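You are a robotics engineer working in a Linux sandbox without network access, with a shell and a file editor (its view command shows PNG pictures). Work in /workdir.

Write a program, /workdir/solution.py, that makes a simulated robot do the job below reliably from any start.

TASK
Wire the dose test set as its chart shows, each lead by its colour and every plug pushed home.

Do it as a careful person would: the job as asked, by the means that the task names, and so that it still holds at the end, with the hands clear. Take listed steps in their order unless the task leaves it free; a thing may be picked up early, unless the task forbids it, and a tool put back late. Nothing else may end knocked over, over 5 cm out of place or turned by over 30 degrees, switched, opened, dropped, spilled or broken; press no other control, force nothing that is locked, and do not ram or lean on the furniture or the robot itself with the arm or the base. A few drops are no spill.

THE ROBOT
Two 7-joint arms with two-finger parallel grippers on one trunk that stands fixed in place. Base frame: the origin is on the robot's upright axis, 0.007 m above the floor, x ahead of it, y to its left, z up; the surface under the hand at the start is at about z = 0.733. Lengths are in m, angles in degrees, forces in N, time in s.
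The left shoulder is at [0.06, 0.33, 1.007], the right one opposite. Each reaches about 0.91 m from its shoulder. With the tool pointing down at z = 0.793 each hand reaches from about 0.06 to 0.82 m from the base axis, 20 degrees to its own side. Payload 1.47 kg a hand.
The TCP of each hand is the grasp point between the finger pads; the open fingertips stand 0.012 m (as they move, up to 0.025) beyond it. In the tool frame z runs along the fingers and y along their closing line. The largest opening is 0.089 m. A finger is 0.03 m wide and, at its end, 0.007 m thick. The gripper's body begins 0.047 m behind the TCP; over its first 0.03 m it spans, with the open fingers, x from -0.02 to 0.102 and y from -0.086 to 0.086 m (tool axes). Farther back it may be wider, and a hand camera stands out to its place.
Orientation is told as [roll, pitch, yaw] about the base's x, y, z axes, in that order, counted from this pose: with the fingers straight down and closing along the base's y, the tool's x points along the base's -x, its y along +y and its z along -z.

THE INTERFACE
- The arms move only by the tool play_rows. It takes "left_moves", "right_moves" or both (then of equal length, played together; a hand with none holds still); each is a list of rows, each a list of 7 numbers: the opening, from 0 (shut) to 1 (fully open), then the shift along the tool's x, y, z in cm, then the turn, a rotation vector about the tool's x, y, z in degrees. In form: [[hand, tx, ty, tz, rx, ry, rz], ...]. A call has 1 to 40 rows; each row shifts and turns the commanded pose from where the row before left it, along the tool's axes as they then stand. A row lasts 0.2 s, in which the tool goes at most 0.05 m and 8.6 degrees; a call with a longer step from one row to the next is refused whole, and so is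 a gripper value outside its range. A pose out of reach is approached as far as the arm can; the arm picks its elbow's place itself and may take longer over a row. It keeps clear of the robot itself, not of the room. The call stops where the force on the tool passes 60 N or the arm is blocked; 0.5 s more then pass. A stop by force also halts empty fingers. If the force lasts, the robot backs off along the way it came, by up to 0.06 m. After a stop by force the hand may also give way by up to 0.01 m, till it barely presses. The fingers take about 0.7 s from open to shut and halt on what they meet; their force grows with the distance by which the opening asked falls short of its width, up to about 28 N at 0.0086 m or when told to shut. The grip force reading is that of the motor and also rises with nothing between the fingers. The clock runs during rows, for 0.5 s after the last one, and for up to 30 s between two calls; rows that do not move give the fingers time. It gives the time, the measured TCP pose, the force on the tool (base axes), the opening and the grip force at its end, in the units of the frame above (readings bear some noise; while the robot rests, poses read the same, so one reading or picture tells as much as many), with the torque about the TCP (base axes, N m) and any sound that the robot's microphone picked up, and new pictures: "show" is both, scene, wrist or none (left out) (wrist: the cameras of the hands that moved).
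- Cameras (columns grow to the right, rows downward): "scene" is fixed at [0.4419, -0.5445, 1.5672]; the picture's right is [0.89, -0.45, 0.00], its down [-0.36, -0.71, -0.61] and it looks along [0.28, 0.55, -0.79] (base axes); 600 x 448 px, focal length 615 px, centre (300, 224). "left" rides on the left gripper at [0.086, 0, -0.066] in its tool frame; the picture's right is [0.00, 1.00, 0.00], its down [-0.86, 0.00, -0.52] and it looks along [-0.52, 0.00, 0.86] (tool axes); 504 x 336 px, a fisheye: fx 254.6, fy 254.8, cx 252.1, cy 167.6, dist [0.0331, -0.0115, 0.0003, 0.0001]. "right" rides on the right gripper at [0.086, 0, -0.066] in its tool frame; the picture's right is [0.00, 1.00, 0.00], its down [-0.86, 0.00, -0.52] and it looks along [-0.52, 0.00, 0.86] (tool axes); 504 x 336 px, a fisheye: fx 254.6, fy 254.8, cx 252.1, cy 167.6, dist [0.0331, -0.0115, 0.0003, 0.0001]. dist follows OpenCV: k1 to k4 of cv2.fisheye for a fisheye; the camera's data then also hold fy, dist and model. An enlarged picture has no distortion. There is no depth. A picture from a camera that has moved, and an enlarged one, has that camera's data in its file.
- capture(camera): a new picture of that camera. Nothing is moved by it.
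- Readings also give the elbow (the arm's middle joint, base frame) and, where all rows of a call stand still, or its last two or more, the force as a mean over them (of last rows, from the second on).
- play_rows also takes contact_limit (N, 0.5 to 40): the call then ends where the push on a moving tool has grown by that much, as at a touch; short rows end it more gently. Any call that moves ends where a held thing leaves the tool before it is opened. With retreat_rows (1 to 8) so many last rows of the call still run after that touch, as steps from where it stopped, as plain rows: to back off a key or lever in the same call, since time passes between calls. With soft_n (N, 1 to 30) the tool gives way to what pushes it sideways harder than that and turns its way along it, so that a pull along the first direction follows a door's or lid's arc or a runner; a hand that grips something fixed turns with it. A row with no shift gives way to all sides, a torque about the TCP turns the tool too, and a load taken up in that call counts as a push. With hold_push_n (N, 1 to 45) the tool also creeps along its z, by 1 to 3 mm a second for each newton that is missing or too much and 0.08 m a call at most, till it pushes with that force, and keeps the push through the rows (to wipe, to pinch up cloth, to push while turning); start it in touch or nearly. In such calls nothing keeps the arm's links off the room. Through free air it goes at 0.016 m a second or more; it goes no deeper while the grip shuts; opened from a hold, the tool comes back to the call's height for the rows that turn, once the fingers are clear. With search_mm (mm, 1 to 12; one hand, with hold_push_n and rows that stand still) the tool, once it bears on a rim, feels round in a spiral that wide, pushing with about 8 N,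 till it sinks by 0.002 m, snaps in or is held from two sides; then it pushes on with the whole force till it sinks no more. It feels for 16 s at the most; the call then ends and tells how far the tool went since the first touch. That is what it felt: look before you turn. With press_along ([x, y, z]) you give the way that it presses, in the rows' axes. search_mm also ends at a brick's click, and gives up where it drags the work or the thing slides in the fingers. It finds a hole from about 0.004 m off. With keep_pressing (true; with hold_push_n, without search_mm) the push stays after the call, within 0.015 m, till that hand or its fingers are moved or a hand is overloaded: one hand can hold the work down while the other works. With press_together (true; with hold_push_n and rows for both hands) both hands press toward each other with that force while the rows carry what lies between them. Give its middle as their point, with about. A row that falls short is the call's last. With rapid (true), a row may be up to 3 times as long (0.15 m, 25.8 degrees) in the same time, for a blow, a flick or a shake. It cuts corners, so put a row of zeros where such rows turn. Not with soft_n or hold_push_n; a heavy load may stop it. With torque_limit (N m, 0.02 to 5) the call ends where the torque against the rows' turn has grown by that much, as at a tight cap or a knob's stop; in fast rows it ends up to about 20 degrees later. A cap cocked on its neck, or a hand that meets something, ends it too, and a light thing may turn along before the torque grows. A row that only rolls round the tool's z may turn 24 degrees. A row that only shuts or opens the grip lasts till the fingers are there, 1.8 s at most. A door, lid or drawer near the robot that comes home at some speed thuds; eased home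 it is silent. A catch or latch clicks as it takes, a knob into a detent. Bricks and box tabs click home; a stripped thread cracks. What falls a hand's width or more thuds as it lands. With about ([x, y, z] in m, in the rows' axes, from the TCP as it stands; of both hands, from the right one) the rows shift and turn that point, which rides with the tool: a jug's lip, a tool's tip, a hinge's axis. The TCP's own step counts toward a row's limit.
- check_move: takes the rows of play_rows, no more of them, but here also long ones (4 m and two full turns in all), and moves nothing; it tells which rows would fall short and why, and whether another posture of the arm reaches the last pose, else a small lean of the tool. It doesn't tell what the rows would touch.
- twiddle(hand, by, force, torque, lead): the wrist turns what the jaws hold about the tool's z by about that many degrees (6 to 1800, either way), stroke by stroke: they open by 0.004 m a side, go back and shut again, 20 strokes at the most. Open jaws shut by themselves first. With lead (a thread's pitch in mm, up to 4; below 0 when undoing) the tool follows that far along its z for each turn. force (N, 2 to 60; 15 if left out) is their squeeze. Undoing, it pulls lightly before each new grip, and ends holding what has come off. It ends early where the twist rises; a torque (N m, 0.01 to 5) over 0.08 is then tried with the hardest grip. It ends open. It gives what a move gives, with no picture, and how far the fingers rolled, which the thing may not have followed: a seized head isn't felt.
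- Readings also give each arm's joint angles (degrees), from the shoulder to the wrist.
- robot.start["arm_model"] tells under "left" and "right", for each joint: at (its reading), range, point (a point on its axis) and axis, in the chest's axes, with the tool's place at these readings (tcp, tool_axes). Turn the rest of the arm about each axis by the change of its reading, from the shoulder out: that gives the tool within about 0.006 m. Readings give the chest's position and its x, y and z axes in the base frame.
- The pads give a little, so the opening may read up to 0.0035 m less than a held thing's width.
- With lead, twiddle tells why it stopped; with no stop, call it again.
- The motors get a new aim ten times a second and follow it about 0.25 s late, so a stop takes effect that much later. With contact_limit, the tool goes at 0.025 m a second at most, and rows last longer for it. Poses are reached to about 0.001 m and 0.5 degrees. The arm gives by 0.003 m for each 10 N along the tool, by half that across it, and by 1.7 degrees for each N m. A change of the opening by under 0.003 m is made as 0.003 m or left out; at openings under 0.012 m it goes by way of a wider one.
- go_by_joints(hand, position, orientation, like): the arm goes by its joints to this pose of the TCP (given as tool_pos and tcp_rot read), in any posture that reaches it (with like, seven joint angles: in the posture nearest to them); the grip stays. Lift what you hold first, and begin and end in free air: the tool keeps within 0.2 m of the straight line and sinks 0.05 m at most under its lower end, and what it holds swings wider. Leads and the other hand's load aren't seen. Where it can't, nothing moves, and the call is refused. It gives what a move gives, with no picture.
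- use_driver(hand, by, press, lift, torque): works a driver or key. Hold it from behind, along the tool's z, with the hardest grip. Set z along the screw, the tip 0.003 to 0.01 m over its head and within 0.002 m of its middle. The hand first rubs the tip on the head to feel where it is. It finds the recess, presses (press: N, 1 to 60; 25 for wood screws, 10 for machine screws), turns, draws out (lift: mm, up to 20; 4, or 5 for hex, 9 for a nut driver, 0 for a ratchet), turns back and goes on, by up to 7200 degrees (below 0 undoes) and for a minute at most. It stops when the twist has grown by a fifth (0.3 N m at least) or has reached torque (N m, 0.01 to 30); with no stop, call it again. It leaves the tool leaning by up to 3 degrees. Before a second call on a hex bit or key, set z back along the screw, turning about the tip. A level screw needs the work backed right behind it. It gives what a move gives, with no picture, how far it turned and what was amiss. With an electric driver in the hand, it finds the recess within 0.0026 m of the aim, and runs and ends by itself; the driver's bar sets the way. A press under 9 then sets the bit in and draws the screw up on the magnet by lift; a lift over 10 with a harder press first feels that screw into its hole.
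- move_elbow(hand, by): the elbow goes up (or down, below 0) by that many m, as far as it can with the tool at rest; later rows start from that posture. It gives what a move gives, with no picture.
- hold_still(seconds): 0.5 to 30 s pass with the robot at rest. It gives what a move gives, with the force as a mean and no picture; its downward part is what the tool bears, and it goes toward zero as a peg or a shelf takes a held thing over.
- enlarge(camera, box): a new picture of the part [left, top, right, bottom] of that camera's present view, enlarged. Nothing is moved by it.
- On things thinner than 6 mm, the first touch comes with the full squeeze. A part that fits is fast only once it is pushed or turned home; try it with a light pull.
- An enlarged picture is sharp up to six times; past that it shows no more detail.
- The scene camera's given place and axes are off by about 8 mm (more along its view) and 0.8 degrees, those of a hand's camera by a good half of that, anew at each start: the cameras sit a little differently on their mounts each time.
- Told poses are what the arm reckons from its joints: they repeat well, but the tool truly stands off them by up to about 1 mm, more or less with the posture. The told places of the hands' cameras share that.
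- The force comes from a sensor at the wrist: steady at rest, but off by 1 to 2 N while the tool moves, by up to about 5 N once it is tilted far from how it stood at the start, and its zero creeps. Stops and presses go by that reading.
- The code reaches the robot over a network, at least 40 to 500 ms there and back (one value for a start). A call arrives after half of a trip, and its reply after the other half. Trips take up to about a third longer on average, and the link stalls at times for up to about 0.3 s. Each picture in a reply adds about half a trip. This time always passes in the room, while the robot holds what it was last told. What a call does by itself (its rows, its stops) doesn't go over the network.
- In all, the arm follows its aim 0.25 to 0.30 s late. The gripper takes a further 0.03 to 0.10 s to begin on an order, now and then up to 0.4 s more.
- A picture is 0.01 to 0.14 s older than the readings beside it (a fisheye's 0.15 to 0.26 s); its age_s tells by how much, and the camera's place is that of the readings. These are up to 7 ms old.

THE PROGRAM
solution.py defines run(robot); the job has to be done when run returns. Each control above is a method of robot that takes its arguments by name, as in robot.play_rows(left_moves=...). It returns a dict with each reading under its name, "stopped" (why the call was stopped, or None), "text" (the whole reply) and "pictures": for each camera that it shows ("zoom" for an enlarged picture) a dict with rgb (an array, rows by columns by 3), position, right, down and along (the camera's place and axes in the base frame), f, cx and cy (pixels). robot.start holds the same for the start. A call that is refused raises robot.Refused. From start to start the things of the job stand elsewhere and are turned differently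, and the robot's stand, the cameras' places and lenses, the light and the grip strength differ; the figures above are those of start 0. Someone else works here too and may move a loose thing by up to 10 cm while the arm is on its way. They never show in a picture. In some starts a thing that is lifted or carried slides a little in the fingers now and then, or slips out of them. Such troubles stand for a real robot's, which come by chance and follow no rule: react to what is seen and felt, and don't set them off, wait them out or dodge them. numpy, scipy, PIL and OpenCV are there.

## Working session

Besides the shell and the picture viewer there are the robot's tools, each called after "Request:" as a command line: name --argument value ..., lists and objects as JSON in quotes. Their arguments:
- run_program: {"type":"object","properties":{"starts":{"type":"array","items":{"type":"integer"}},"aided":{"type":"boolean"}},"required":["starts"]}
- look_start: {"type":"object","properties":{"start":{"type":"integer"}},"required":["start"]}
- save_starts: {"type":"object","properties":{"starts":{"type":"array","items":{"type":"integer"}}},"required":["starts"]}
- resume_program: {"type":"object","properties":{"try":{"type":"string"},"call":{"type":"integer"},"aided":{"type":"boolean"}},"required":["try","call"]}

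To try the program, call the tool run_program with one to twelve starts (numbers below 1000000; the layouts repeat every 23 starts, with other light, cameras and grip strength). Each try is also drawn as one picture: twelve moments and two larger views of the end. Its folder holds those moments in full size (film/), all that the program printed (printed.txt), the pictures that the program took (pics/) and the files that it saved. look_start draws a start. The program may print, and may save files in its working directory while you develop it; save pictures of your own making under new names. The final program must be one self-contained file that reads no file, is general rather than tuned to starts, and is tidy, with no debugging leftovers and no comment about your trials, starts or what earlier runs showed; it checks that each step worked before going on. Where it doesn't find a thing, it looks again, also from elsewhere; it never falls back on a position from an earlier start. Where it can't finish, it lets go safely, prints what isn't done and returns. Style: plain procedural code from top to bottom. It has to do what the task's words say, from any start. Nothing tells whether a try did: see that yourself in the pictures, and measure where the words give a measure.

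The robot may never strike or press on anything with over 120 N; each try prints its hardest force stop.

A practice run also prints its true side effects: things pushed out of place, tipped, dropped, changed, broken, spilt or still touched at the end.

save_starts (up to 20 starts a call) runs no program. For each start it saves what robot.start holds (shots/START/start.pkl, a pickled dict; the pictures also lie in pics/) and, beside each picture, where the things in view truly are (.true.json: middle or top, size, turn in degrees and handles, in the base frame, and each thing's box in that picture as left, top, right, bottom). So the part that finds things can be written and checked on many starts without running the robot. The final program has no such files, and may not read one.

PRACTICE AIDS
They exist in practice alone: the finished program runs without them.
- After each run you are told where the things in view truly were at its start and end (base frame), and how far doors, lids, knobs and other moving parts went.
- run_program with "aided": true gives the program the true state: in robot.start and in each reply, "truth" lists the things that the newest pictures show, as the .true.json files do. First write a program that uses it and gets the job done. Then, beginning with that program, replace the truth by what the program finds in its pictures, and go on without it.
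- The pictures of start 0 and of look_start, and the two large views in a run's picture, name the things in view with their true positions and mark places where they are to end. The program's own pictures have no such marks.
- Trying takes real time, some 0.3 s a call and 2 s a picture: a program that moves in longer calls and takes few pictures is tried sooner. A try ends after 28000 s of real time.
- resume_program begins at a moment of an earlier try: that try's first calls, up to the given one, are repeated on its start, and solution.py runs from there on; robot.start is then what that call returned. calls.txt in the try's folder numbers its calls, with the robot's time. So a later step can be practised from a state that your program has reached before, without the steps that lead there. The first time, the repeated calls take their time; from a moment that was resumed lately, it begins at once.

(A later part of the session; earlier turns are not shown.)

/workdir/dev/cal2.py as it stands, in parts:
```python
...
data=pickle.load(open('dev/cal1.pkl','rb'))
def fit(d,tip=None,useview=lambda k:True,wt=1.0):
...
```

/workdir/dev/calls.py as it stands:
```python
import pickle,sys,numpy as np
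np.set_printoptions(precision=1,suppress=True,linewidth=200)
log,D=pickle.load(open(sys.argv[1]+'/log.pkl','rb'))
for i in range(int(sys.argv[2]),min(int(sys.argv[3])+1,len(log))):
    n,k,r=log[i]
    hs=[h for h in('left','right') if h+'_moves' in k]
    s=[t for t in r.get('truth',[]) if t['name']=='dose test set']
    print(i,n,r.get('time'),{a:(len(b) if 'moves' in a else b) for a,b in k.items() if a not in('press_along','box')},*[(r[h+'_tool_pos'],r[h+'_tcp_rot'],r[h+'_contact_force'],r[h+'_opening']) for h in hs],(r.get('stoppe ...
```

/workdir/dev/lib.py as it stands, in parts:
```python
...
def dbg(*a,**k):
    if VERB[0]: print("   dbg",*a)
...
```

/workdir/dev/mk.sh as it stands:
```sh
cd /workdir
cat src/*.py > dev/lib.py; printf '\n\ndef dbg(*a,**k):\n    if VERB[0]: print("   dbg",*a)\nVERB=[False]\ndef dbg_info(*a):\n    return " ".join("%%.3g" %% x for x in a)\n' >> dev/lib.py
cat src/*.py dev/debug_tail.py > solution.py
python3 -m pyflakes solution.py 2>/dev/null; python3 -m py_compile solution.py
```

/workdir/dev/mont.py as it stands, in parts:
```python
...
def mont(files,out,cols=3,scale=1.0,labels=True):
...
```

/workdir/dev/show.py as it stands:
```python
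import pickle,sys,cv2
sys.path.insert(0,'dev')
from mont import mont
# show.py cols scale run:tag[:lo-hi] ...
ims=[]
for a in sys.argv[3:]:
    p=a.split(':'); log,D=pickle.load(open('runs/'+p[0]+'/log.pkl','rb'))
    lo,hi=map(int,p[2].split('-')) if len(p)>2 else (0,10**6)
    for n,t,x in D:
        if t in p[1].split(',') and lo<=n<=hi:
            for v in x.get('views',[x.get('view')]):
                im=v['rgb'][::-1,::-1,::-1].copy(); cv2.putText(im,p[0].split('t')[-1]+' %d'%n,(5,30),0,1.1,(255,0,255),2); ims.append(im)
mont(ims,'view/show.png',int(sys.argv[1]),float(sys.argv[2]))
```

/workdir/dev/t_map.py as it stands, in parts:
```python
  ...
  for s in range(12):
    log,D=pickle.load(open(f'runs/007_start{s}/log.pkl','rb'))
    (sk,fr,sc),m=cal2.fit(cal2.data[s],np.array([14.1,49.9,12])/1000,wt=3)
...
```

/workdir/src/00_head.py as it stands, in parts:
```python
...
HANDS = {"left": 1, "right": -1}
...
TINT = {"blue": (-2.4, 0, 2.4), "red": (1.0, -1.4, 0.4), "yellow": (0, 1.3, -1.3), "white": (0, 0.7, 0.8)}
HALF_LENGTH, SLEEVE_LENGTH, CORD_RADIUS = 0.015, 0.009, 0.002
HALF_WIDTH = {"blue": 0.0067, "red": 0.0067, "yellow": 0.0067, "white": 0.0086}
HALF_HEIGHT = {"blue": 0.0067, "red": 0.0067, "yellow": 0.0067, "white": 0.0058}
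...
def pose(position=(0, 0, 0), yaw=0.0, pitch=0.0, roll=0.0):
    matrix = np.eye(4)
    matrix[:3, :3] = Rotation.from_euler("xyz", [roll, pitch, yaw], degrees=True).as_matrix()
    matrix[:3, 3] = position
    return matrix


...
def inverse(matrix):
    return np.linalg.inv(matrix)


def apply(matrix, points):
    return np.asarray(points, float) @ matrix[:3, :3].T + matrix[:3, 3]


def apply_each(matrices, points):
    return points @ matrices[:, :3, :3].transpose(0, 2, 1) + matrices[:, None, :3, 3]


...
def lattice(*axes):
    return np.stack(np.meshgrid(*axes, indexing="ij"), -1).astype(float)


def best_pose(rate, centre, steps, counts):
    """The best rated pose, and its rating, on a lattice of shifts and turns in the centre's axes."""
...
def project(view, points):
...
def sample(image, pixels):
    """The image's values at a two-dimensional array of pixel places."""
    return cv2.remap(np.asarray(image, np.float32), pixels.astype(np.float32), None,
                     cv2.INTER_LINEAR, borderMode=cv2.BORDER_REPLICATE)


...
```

```bash
cd /workdir; grep -E "aligned|contact|search|push|eased" runs/008_start0/debug.txt | sed -n 5,18p | cut -c1-150;  grep -E "aligned|contact|search|push|eased" runs/008_start2/debug.txt | sed -n 7,24p | cut -c1-150; python3 dev/blue.py; python3 - <<'E'
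import pickle,numpy as np,glob
for d in sorted(glob.glob('runs/00[78]*')):
    log,D=pickle.load(open(d+'/log.pkl','rb'))
    last={}
    for i,(n,k,r) in enumerate(log):
        names=[t['name'] for t in r.get('truth',[])]
        for t in r.get('truth',[]):
            if names.count(t['name'])>1 or 'plug' in t['name'] or 'lead' in t['name'] or 'centre' not in t: continue
            c=np.array(t['centre'])
            if t['name'] in last and np.linalg.norm(c-last[t['name']])>0.012: print(d,i,t['name'],last[t['name']],c)
            last[t['name']]=c
print(last.keys())
E
```

```text
[53] aligned [-17.   -0.1  -0.1] [ 0.1 -0.1  0.1] [-0.3 -0.1 -0.9] None 
[54] contact [-9.1  0.2 -0.2] [ 0.  -0.2  0.1] [ 0.8 -0.3 -0.6] None : the force on the tool changed by as much
[55] push 10 [-2.   0.3  0. ] [-0.   0.3  0.3] [-7.6  1.   0.7] None 
[56] push 14 [1.4 0.4 0. ] [-0.2  0.8  0.3] [-12.2   0.5   0.2] snap 
[57] eased [ 1.5  0.4 -0.1] [-0.2  0.4  0. ] [-2.5 -1.9 -3. ] None 
[75] aligned [-33.5   0.1   0.1] [0.2 0.1 0.4] [-0.1  0.4  0.2] None 
[76] contact [-16.6   0.1  -0.4] [ 0.2 -0.2  0.1] [ 1.4  1.2 -0.8] None d): the force on the tool changed by as mu
[77] push 10 [-9.9  0.5 -0.2] [0.1 0.4 0. ] [-9.9 -1.3  2.9] None 
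[78] push 14 [-8.8  0.2  0. ] [ 0.3  0.8 -0. ] [-12.9  -0.2   2. ] None 
[79] push 18 [-6.7  0.4  0. ] [0.3 1.  0. ] [-17.6  -0.8   1.7] None 
[80] push 22 [-0.8  0.3 -0. ] [0.4 1.2 0. ] [-18.   -0.1   1.1] None 
[81] push 25 [ 2.   0.1 -0.1] [ 0.2  1.8 -0.1] [-24.7  -0.1   1.3] snap 
[82] eased [ 2.1 -0.  -0.4] [0.2 0.5 0.1] [-8.  -0.5  0.3] None 
[101] aligned [-12.5  -0.4  -0.3] [ 0.3 -0.4 -0.2] [-0.4 -0.3 -0.8] None 
[54] aligned [-11.5   0.3  -0.1] [ 0.  -0.1  0.1] [-0.1  0.3  0.1] None 
[55] contact [-6.2 -0.  -0.1] [ 0.  -0.2  0.1] [ 0.6 -0.2 -0.6] None : the force on the tool changed by as much
[56] search [-1.5  1.4  0.2] [-3.4  3.2  0.5] [-6.3 -6.8 -3.3] None 
[57] push 10 [-1.4  1.2  0.1] [-2.8  3.1  0.3] [-10.6  -1.9   0.3] None 
[58] push 14 [-1.3  1.2  0.2] [-2.7  3.3  0.4] [-13.6  -0.7   1.8] None 
[59] push 18 [0.2 1.2 0.4] [-2.7  3.5  0.5] [-15.7  -0.2   1.1] None 
[60] push 22 [2.8 0.8 0.4] [-2.7  4.   0.5] [-20.6  -0.2   1.6] snap 
[61] eased [2.5 1.  0.4] [-2.7  2.3  0.3] [-4.1 -0.6 -1.8] None 
[81] aligned [-16.   -0.7  -0.4] [ 0.4 -0.2  0. ] [-0.2  0.4 -0.1] None 
[82] contact [-10.6  -2.   -0.6] [ 0.4 -0.2 -0.1] [-1.9 -0.4 -0.2] None : the force on the tool changed by as much
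[83] search [-5.3  0.   1.5] [ 0.3  0.2 -0.4] [-0.8 -0.6 -0.6] None : it sank and bears again, or is held from
[84] push 10 [-3.6  0.1  1.7] [ 0.4  0.7 -0.2] [-10.4   2.2   2.4] None 
[85] push 14 [-2.4 -0.1  2. ] [ 0.1  1.1 -0.2] [-11.    0.2  -0.2] None 
[86] push 18 [-1.4 -0.   2. ] [ 0.1  1.5 -0.1] [-16.2   0.9   0.3] None 
[87] push 22 [ 0.4 -0.1  2.1] [-0.   1.9 -0.1] [-22.1   0.9   1.3] None 
[88] push 25 [ 0.8 -0.1  2.1] [-0.1  2.1 -0.1] [-24.6   0.6   0.7] None 
[89] eased [ 0.6 -0.   1.6] [-0.1  0.3 -0.6] [-5.1 -1.3 -1.2] None 
[108] aligned [-11.3  -0.3   0.6] [-0.1 -0.5 -0.1] [0.1 0.3 0. ] None 
0  b(-72,165,25):(0, -12, 30) b(-63,-219,-89):(4, -12, 30)
1  b(-24,185,28):(0, 20, 30) b(-59,-217,-90):(4, -12, 20)
2  b(-34,195,100):(13, -12, -12) b(-59,-191,-133):(0, -12, -12)
3  b(-38,176,106):(13, -12, 5) b(-14,-163,-51):None
6  b(-62,216,95):(4, -12, 20) b(-21,-181,-78):(20, 20, 20)
7  b(-28,191,104):(20, -12, 0) b(-47,-192,-117):(4, -12, -12)
8  b(-83,209,79):(0, -12, 30) b(-30,-191,-20):(0, 10, 30)
9  b(-59,203,80):(0, 30, 30) b(-62,-214,-91):(4, -12, 30)
10  b(-58,205,90):(4, -5, 5) b(-22,-187,-77):(20, 20, 30)
11  b(-58,204,93):(4, -12, 10) b(-55,-179,-81):(4, -12, 30)
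12  b(-79,206,82):(0, -12, 30) b(-34,-179,-53):(0, 30, 30)
15  b(-60,236,73):(0, 10, 30) b(-53,-183,-78):(4, 30, 30)
17  b(-48,144,52):(0, 10, 30) b(-70,-177,-30):(0, -12, 30)
19  b(-39,201,100):(16, -12, 0) b(-48,-190,-55):(0, 20, 30)
20  b(-40,204,51):(0, 20, 30) b(-44,-189,-81):(10, 5, 20)
21  b(-61,211,90):(4, -12, 30) b(-59,-211,-90):(7, -12, 30)
22  b(-53,201,80):(4, 30, 30) b(-40,-201,-48):(0, 20, 30)
runs/008_start2 160 dose test set [ 0.552 -0.045  0.792] [ 0.537 -0.043  0.792]
runs/008_start2 161 dose test set [ 0.537 -0.043  0.792] [ 0.436 -0.076  0.792]
dict_keys(['dose test set', 'wiring chart'])
```

```bash
cd /workdir; cat dev/t_map.py | head -30; cat dev/mont.py; cat > dev/top.py <<'E'
from t_map import *
ims=[]
for s in (2,3,4,6,7,10):
    log,D=pickle.load(open(f'runs/007_start{s}/log.pkl','rb'))
    (sk,fr,sc),m=cal2.fit(cal2.data[s],np.array([14.1,49.9,12])/1000,wt=3)
    pts=lattice(np.arange(0.03,-0.27,-0.001),np.arange(0.3,-0.3,-0.001),[0.007])[:,:,0]
    out=np.zeros(pts.shape,np.uint8)
    for n,tag,d in D:
        v=d['view'];v['camera']=v['told']@sk[v['hand']]
        im=sample(v['rgb'],project(v,apply(fr,pts)))
        m=pts[...,1]*HANDS[v['hand']]>=0
        out[m]=im[m][:,::-1]
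    cv2.putText(out,str(s),(5,25),0,.9,(255,0,255),2); ims.append(out)
mont(ims,'view/top.png',2,1)
E
python3 dev/top.py
```

```text
import pickle,sys,cv2,time
sys.path.insert(0,'dev')
from lib import *
from mont import mont
import cal2
np.set_printoptions(precision=1,suppress=True,linewidth=200)
FR={'blue':.005,'red':.016,'white':.016,'yellow':.0135}
VERB[0]=True
def draw(job,plugs):
    im=(job['map']@np.array([[255,80,0],[0,0,255],[0,220,255],[255,255,255]])).clip(0,255).astype(np.uint8)
    for c,P in plugs:
        w=HALF_WIDTH[c]; q=apply(P,job['scale']*np.array([[.015,w,0],[.015,0,0],[.025,0,0],[.015,0,0],[.015,-w,0],[-.015,-w,0],[-.015,w,0]]))
        q=(q[:,1::-1]-[MAP_AXES[1][0],MAP_AXES[0][0]])/MAP_PITCH
        cv2.polylines(im,[np.rint(q).astype(np.int32)],True,(0,255,0),1)
    return im[::-1,::-1].copy()
if __name__=='__main__':
  ims=[]
  for s in range(12):
    log,D=pickle.load(open(f'runs/007_start{s}/log.pkl','rb'))
    (sk,fr,sc),m=cal2.fit(cal2.data[s],np.array([14.1,49.9,12])/1000,wt=3)
    T={}
    for _,_,r in log:
        for t in r.get('truth',[]):
            if t['name'].endswith('plug'): T[(t['name'].split()[0],t['centre'][1]>fr[1,3])]=t
    job=dict(scale=sc,set=fr,map=np.zeros((len(MAP_AXES[0]),len(MAP_AXES[1]),4),np.float32)); t0=time.time()
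    for n,tag,d in D:
        v=d['view'];v['camera']=v['told']@sk[v['hand']]
        update_map(job,v,[-0.17,0.18*HANDS[v['hand']]],0.19)
    pl=[(c,P) for c in COLOURS for P in find_plugs(job,c,2)]
    out=[]
import sys,cv2,numpy as np
def mont(files,out,cols=3,scale=1.0,labels=True):
    ims=[cv2.imread(f) if isinstance(f,str) else f for f in files]
    ims=[cv2.resize(i,None,fx=scale,fy=scale,interpolation=cv2.INTER_CUBIC if scale>1 else cv2.INTER_AREA) for i in ims]
    h=max(i.shape[0] for i in ims);w=max(i.shape[1] for i in ims)
    rows=(len(ims)+cols-1)//cols
    M=np.zeros((rows*h,cols*w,3),np.uint8)
    for k,i in enumerate(ims):
        r,c=divmod(k,cols);M[r*h:r*h+i.shape[0],c*w:c*w+i.shape[1]]=i
        if labels and isinstance(files[k],str): cv2.putText(M,files[k][-28:],(c*w+3,r*h+12),0,0.4,(255,0,255),1)
    cv2.imwrite(out,M)
if __name__=='__main__':
    mont(sys.argv[4:],sys.argv[1],int(sys.argv[2]),float(sys.argv[3]))
```

View /workdir/view/top.png

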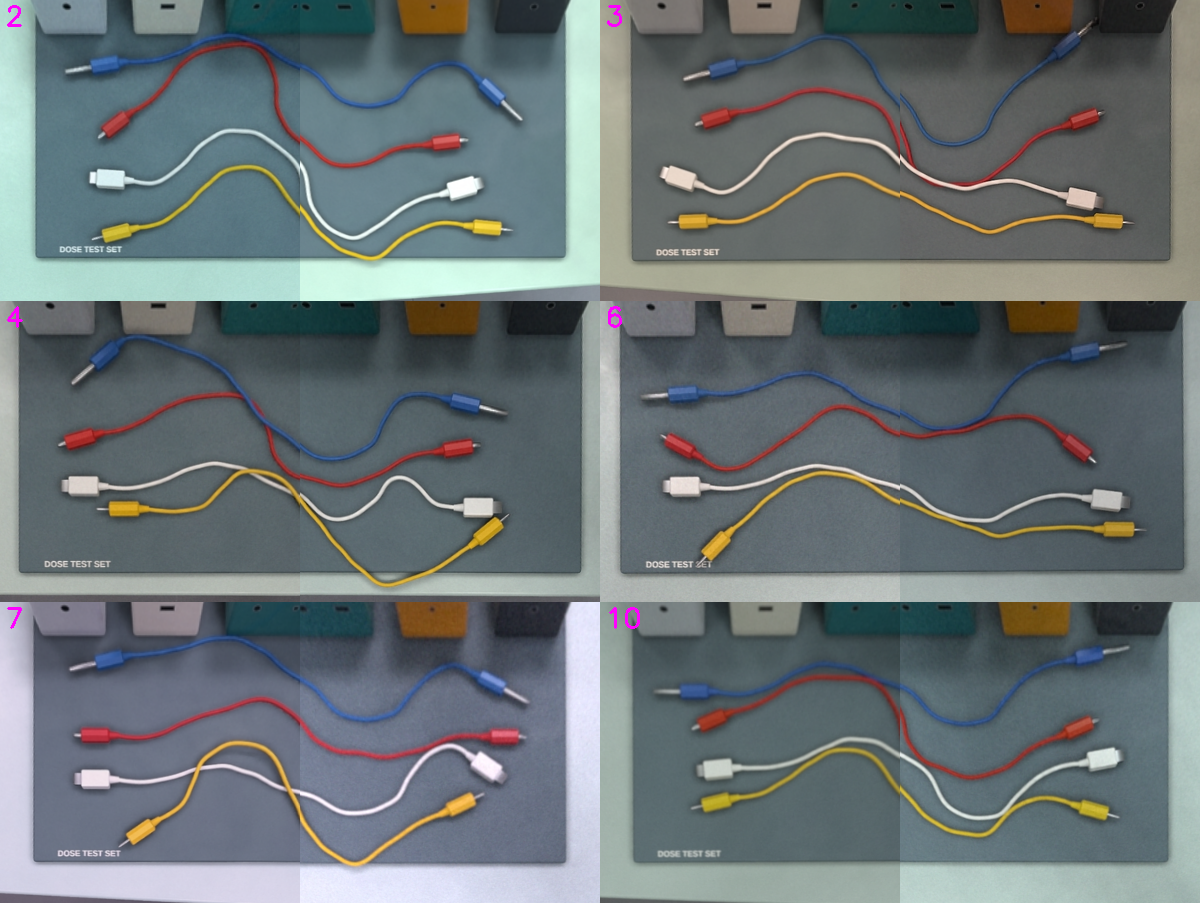

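```bash
cd /workdir; cat dev/inhand0.py | head -30; cat > src/55_held.py <<'E'


# ---------------------------------------------------------------- a plug seen from close by

def plug_edges(job, colour, eye):
    """Points on the edges of a plug's body that show from the eye (plug frame), each with a
    direction across its edge, which points outward on the outline, and whether it is on the outline."""
    length, width, height = HALF_LENGTH - SKIN, HALF_WIDTH[colour] - SKIN, HALF_HEIGHT[colour] - SKIN
    if colour == "white":
        bevel = 0.0005
        rings = [(length, bevel), (length - bevel, 0), (bevel - length, 0), (-length, bevel)]
    else:
        bevel = 0.586 * width
        rings = [(length, 0), (0.0023 - length, 0), (-length, 0.001)]
    section = np.array([(0, y * (width - a), z * (height - b)) for y in (1, -1) for z in (1, -1)
                        for a, b in ((0, bevel), (bevel, 0))])
    corners = np.concatenate([section * [1, 1 - inset / width, 1 - inset / height] + [x, 0, 0] for x, inset in rings])
    hull = ConvexHull(job["scale"] * corners)
    normals, facing = hull.equations[:, :3], hull.equations @ np.r_[eye, 1] > 0
    edges = []
    for face in np.flatnonzero(facing):
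        for opposite, other in enumerate(hull.neighbors[face]):
            if normals[face] @ normals[other] < 0.95 and (face < other or not facing[other]):
                a, b = hull.points[np.delete(hull.simplices[face], opposite)]
                across = np.cross(b - a, a - eye)
                across *= np.sign(across @ a) / np.linalg.norm(across)
                count = round(np.linalg.norm(np.cross(b - a, eye)) / np.linalg.norm(eye) / 0.0015)
                edges += [(a + (b - a) * (i + 0.5) / count, across, not facing[other]) for i in range(count)]
    return [np.array(part) for part in zip(*edges)]


def edge_rater(job, view, colour, guess, blur):
    """A function that rates plug poses (set frame) by how their edges meet those of the view."""
    camera = inverse(job["set"]) @ view["camera"]
    eye = (inverse(guess) @ camera)[:3, 3]
    points, across, outline = plug_edges(job, colour, eye)
    image = np.sqrt(cv2.GaussianBlur(np.float32(view["rgb"]), (0, 0), 0.6 * blur * view["f"] / np.linalg.norm(eye)))
    tint = np.array(TINT[colour]) / np.linalg.norm(TINT[colour])

    def rate(poses):
        inner, outer = [sample(image, project(dict(view, camera=camera), apply_each(poses, points + way * across)))
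                        for way in (-blur, blur)]
        step = inner - outer
        return (np.tanh(np.linalg.norm(step, axis=-1)) + outline * np.tanh(step @ tint)).mean(1)

    return rate


def fit_held_plug(job, view, colour, expected):
    """The pose (set frame) of the plug between the fingers, in which it may have slid or tipped."""
    def doubt(poses):
        moved = np.linalg.norm((poses - expected)[:, :3, 3], axis=1)
        tipped = np.linalg.norm((poses - expected)[:, :3, 0], axis=1)
        return PRIOR * (np.tanh(moved / 0.004) + np.tanh(tipped / 0.08))

    fits = []
    for roll in (0,) if colour == "white" else (0, 15, 30):
        plug = expected
        for blur, steps, counts in ((0.0007, [0.001, 0, 0.0007, 0, 3, 0], [9, 0, 9, 0, 7, 0]),
                                    (0.0003, [0.0005, 0.0002, 0.0003, 0, 1, 0], [4, 2, 4, 0, 3, 0]),
                                    (0.0002, [0.0002, 0.0001, 0.0001, 0, 0.4, 0.5], [4, 1, 4, 0, 3, 1])):
            rate = edge_rater(job, view, colour, plug @ pose(roll=roll), blur)
            plug, rating = best_pose(lambda poses: rate(poses @ pose(roll=roll)) - doubt(poses), plug, steps, counts)
        fits.append((plug, rating))
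    dbg("held fits", [round(float(f[1]), 2) for f in fits])
    return max(fits, key=lambda fit: fit[1])
E
sed -i 's/^HALF_LENGTH, SLEEVE_LENGTH, CORD_RADIUS = 0.015, 0.009, 0.002/HALF_LENGTH, SLEEVE_LENGTH, CORD_RADIUS, SKIN = 0.015, 0.009, 0.002, 0.0004\nPRIOR = 0.06/' src/00_head.py; sh dev/mk.sh; python3 dev/inhand1.py runs/008_start*
```

```text
import pickle,sys,cv2,glob
sys.path.insert(0,'dev')
from lib import *
from mont import mont
np.set_printoptions(precision=1,suppress=True,linewidth=200)
FR={'blue':.005,'red':.016,'white':.016,'yellow':.0135}
def true_near(log,n,colour,p):
    T=[t for t in log[n][2].get('truth',[]) if t['name']==colour+' plug']
    return min(T,key=lambda t:np.linalg.norm(np.array(t['centre'])-p),default=None)
if __name__=='__main__':
  ims=[]
  for d in sys.argv[1:]:
    log,D=pickle.load(open(d+'/log.pkl','rb'))
    for n,tag,x in D:
        if tag!='inhand': continue
        v,job=x['view'],x['job']; c=SOCKETS[x['name']][0]; sc=job['scale']
        tool=v['told']@inverse(job['mount'][v['hand']]); P=tool@x['held']
        t=true_near(log,n,c,P[:3,3]); 
        e=apply(inverse(P),t['centre'])-[.015*sc-FR[c]*sc/1.04,0,0]
        print(d[-6:],n,x['name'][-8:],e*1000,t['yaw'],t['tilt'],t['foot_top_z'],angles(P))
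        im=v['rgb'][:,:,::-1].copy(); cv2.putText(im,d[-1]+' %d'%n,(5,50),0,2,(255,0,255),3); ims.append(im)
  mont(ims,'view/inhand.png',8,0.36)
rt0 30 r l 1.27 mv [0.4 0.  0.5] [-0.  0.] err [-0.6 -0.5  0.7] 0 -0.2
rt0 52 y l 1.32 mv [0.  0.1 0.1] [0. 0.] err [-0.9 -0.9  1.1] 0 -0.1
rt0 73 b r 0.96 mv [-0.4  0.1 -0.1] [0.5 0. ] err [-1.4  1.4  1. ] 0 0.1
rt0 99 w l 1.06 mv [ 1.2  0.3 -1.2] [-0.5  0.4] err [-1.5 -0.7  0.7] 0 0.0
rt0 133 b l 1.14 mv [-0.2  0.   0.4] [-0.   0.4] err [-0.  -0.9  0.5] 0 0.5
rt0 157 w r 1.13 mv [ 0.9  0.3 -1.2] [-0.   1.4] err [-1.2  1.5  0.7] 0 1.3
rt0 190 y r 1.24 mv [-0.5 -0.1 -0.5] [ 0.5 -0.4] err [-0.5  1.6  0.7] -1 -0.6
rt0 212 r r 1.28 mv [-0.7 -0.   0. ] [-0.  0.] err [0.3 1.9 0.2] 0 -0.4
rt1 30 w r 1.17 mv [-0.7  0.4 -1.3] [-0.5  0. ] err [-0.2 -0.6 -0.9] 0 0.1
rt1 52 r l 1.24 mv [-1.   0.2 -0.5] [ 0.5 -0.4] err [1.3 0.  0.3] 0 -0.3
rt1 79 y r 1.18 mv [-0.9  0.  -0.7] [-0.  0.] err [ 0.3 -0.2  0.7] 0 0.2
rt1 100 b r 0.96 mv [-0.4  0.3 -0.9] [0. 0.] err [-0.1 -1.5  0.2] 0 -0.0
rt1 124 y l 1.24 mv [-1.   0.3 -0.4] [0.5 0. ] err [ 1.4 -0.3 -0.3] 0 -0.1
rt1 146 w l 1.12 mv [-0.1  0.4 -1.6] [-0.5  0.4] err [ 0.4 -0.5  0.5] 0 -0.1
rt1 171 r r 0.97 mv [-1.4  0.1 -0.2] [0.5 0. ] err [ 0.4 -0.2 -0.6] -1 -0.7
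rt1 193 b l 0.79 mv [-0.7  0.3 -2.4] [0.5 1.4] err [-1.2 -0.3  1. ] 2 1.3
rt2 29 w r 1.15 mv [-0.   0.4 -2.1] [-0.5  1.2] err [ 0.  -1.  -0.5] 0 1.0
rt2 52 r l 1.19 mv [-1.6  0.2 -1.4] [0. 0.] err [1.3 0.1 0.4] 0 -0.1
rt2 78 y l 1.28 mv [-1.2  0.2 -1.6] [-0.  0.] err [ 1.1 -0.  -0. ] 0 -0.2
rt2 105 w l 1.09 mv [ 1.5  0.4 -3.4] [-0.5  0. ] err [-1.3 -0.3  1.2] 0 -0.4
rt2 133 y r 1.20 mv [-1.3  0.1 -1.1] [-0.  0.] err [ 1.1  0.3 -0.5] 0 -0.2
rt3 30 r l 1.19 mv [-1.6 -0.2 -1.2] [ 0.5 -0.4] err [ 0.2  1.  -1.1] 0 -0.4
rt3 50 w r 1.07 mv [ 1.1  0.3 -3. ] [-0.5  0.2] err [-2.4 -1.5  0.5] 0 0.2
rt3 74 y l 1.23 mv [-1.4 -0.2 -1.6] [ 0.5 -2. ] err [ 0.6  0.5 -1.1] -3 -2.0
rt3 97 w l 1.03 mv [ 0.3  0.  -3.1] [0.  0.2] err [-2.2  0.8  0.9] -1 -0.4
rt3 118 y r 1.15 mv [-1. -0. -1.] [-0.5  0. ] err [-0.3 -0.5 -0.9] 0 -0.3
rt3 139 r r 1.18 mv [-1.8 -0.  -0.9] [-0.5  0. ] err [ 0.  -0.9 -0.1] 0 -0.3
rt3 174 b l 0.79 mv [-0.6 -0.4 -2.4] [-0.5  0. ] err [-1.8  1.9  1. ] -1 -0.4
rt3 196 b l 0.79 mv [-5.6 -0.2  0.5] [ 0.  12.4] err [ 4.3  0.2 -2.1] 12 12.4
0.4s
```

View /workdir/view/inhand.png

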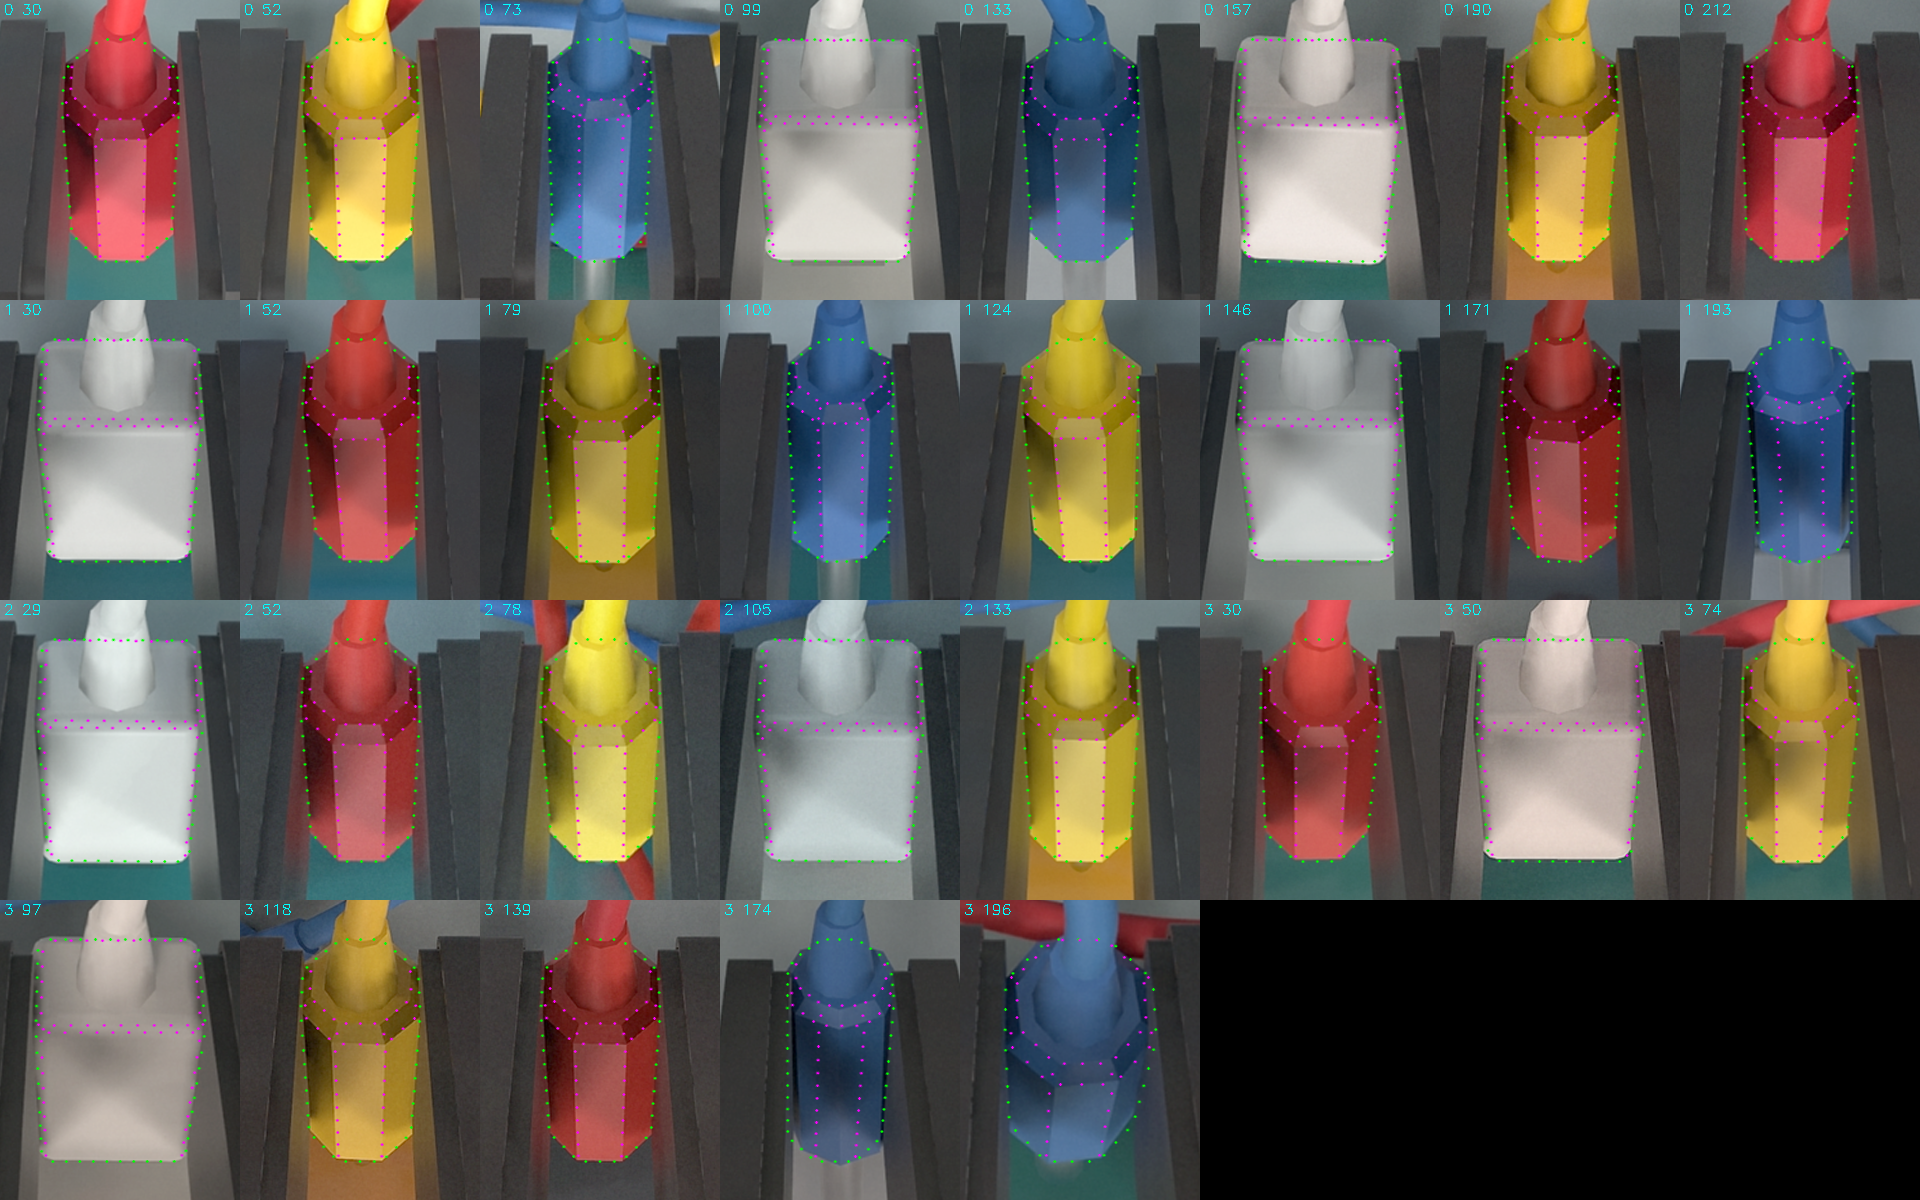

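```bash
cd /workdir; python3 dev/calls.py runs/008_start2 150 163 | cut -c1-250; ls runs/008_start2/film; python3 dev/show.py 3 0.8 008_start2:close:149-151 008_start2:survey:160-170
```

```text
150 enlarge None {'camera': 'right'}   ([0.552, -0.045, 0.792], -94.0)
151 play_rows 338.2 {'right_moves': 3} ([0.4994, -0.1796, 0.8803], [0.9, -13.8, -85.7], [0.0, 0.0, -0.1], 0.0204)   ([0.552, -0.045, 0.792], -94.0)
152 play_rows 342.1 {'right_moves': 3, 'contact_limit': 8} ([0.5, -0.1795, 0.8024], [0.9, -13.8, -85.7], [0.1, 0.0, -0.1], 0.0204)   ([0.552, -0.045, 0.792], -94.0)
153 play_rows 343.2 {'right_moves': 2} ([0.497, -0.1794, 0.8015], [0.9, -13.8, -85.7], [0.2, 0.0, 0.1], 0.0204)   ([0.552, -0.045, 0.792], -94.0)
154 play_rows 345.5 {'right_moves': 8, 'contact_limit': 4} ([0.4977, -0.1794, 0.7843], [1.0, -13.8, -85.7], [0.8, -0.1, 1.0], 0.0208)   ([0.552, -0.045, 0.792], -94.0)
155 play_rows 346.9 {'right_moves': 3} ([0.4976, -0.1794, 0.7843], [0.7, -14.0, -85.5], [2.3, 0.2, 2.3], 0.0127)   ([0.552, -0.045, 0.792], -94.0)
156 play_rows 353.3 {'right_moves': 15, 'contact_limit': 10} ([0.5203, -0.2402, 0.8486], [1.0, -14.8, -26.3], [1.6, 4.5, -1.5], 0.0127) stopped in row 12 (right hand): the force on the tool changed by as much as  ([0.552, -0.045, 0.792], -94.0)
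157 play_rows 358.8 {'right_moves': 6, 'contact_limit': 10} ([0.4521, -0.1604, 0.8468], [-0.6, -13.5, -4.3], [0.0, -0.4, -0.2], 0.0127)   ([0.552, -0.045, 0.792], -94.0)
158 play_rows 362.1 {'right_moves': 3, 'contact_limit': 4} ([0.4514, -0.1613, 0.7848], [-0.6, -13.5, -4.3], [0.3, -0.2, -0.2], 0.0127)   ([0.552, -0.045, 0.792], -94.0)
159 play_rows 363.6 {'right_moves': 3} ([0.4514, -0.1613, 0.7849], [-0.6, -13.5, -4.3], [0.1, -0.3, 0.1], 0.0216)   ([0.552, -0.045, 0.792], -94.0)
160 play_rows 365.9 {'right_moves': 8} ([0.4304, -0.1574, 0.8937], [0.0, -14.3, -4.3], [13.8, 2.1, -8.7], 0.0216)   ([0.537, -0.043, 0.792], -96.0)
161 play_rows 368.5 {'left_moves': 9, 'right_moves': 9} ([0.4578, 0.1099, 1.0697], [0.4, -0.2, -3.8], [-0.6, 0.3, -0.5], 0.0883) ([0.4372, -0.1882, 1.0698], [-0.3, 0.2, -4.3], [0.1, -0.3, 0.0], 0.0888)   ([0.436, -0.076, 0.792], -108.0)
162 enlarge None {'camera': 'left'}   ([0.436, -0.076, 0.792], -108.0)
163 enlarge None {'camera': 'right'}   ([0.436, -0.076, 0.792], -108.0)
00_0s.png
01_16s.png
02_37s.png
03_68s.png
04_88s.png
05_113s.png
06_141s.png
07_178s.png
08_217s.png
09_274s.png
10_323s.png
11_369s.png
```

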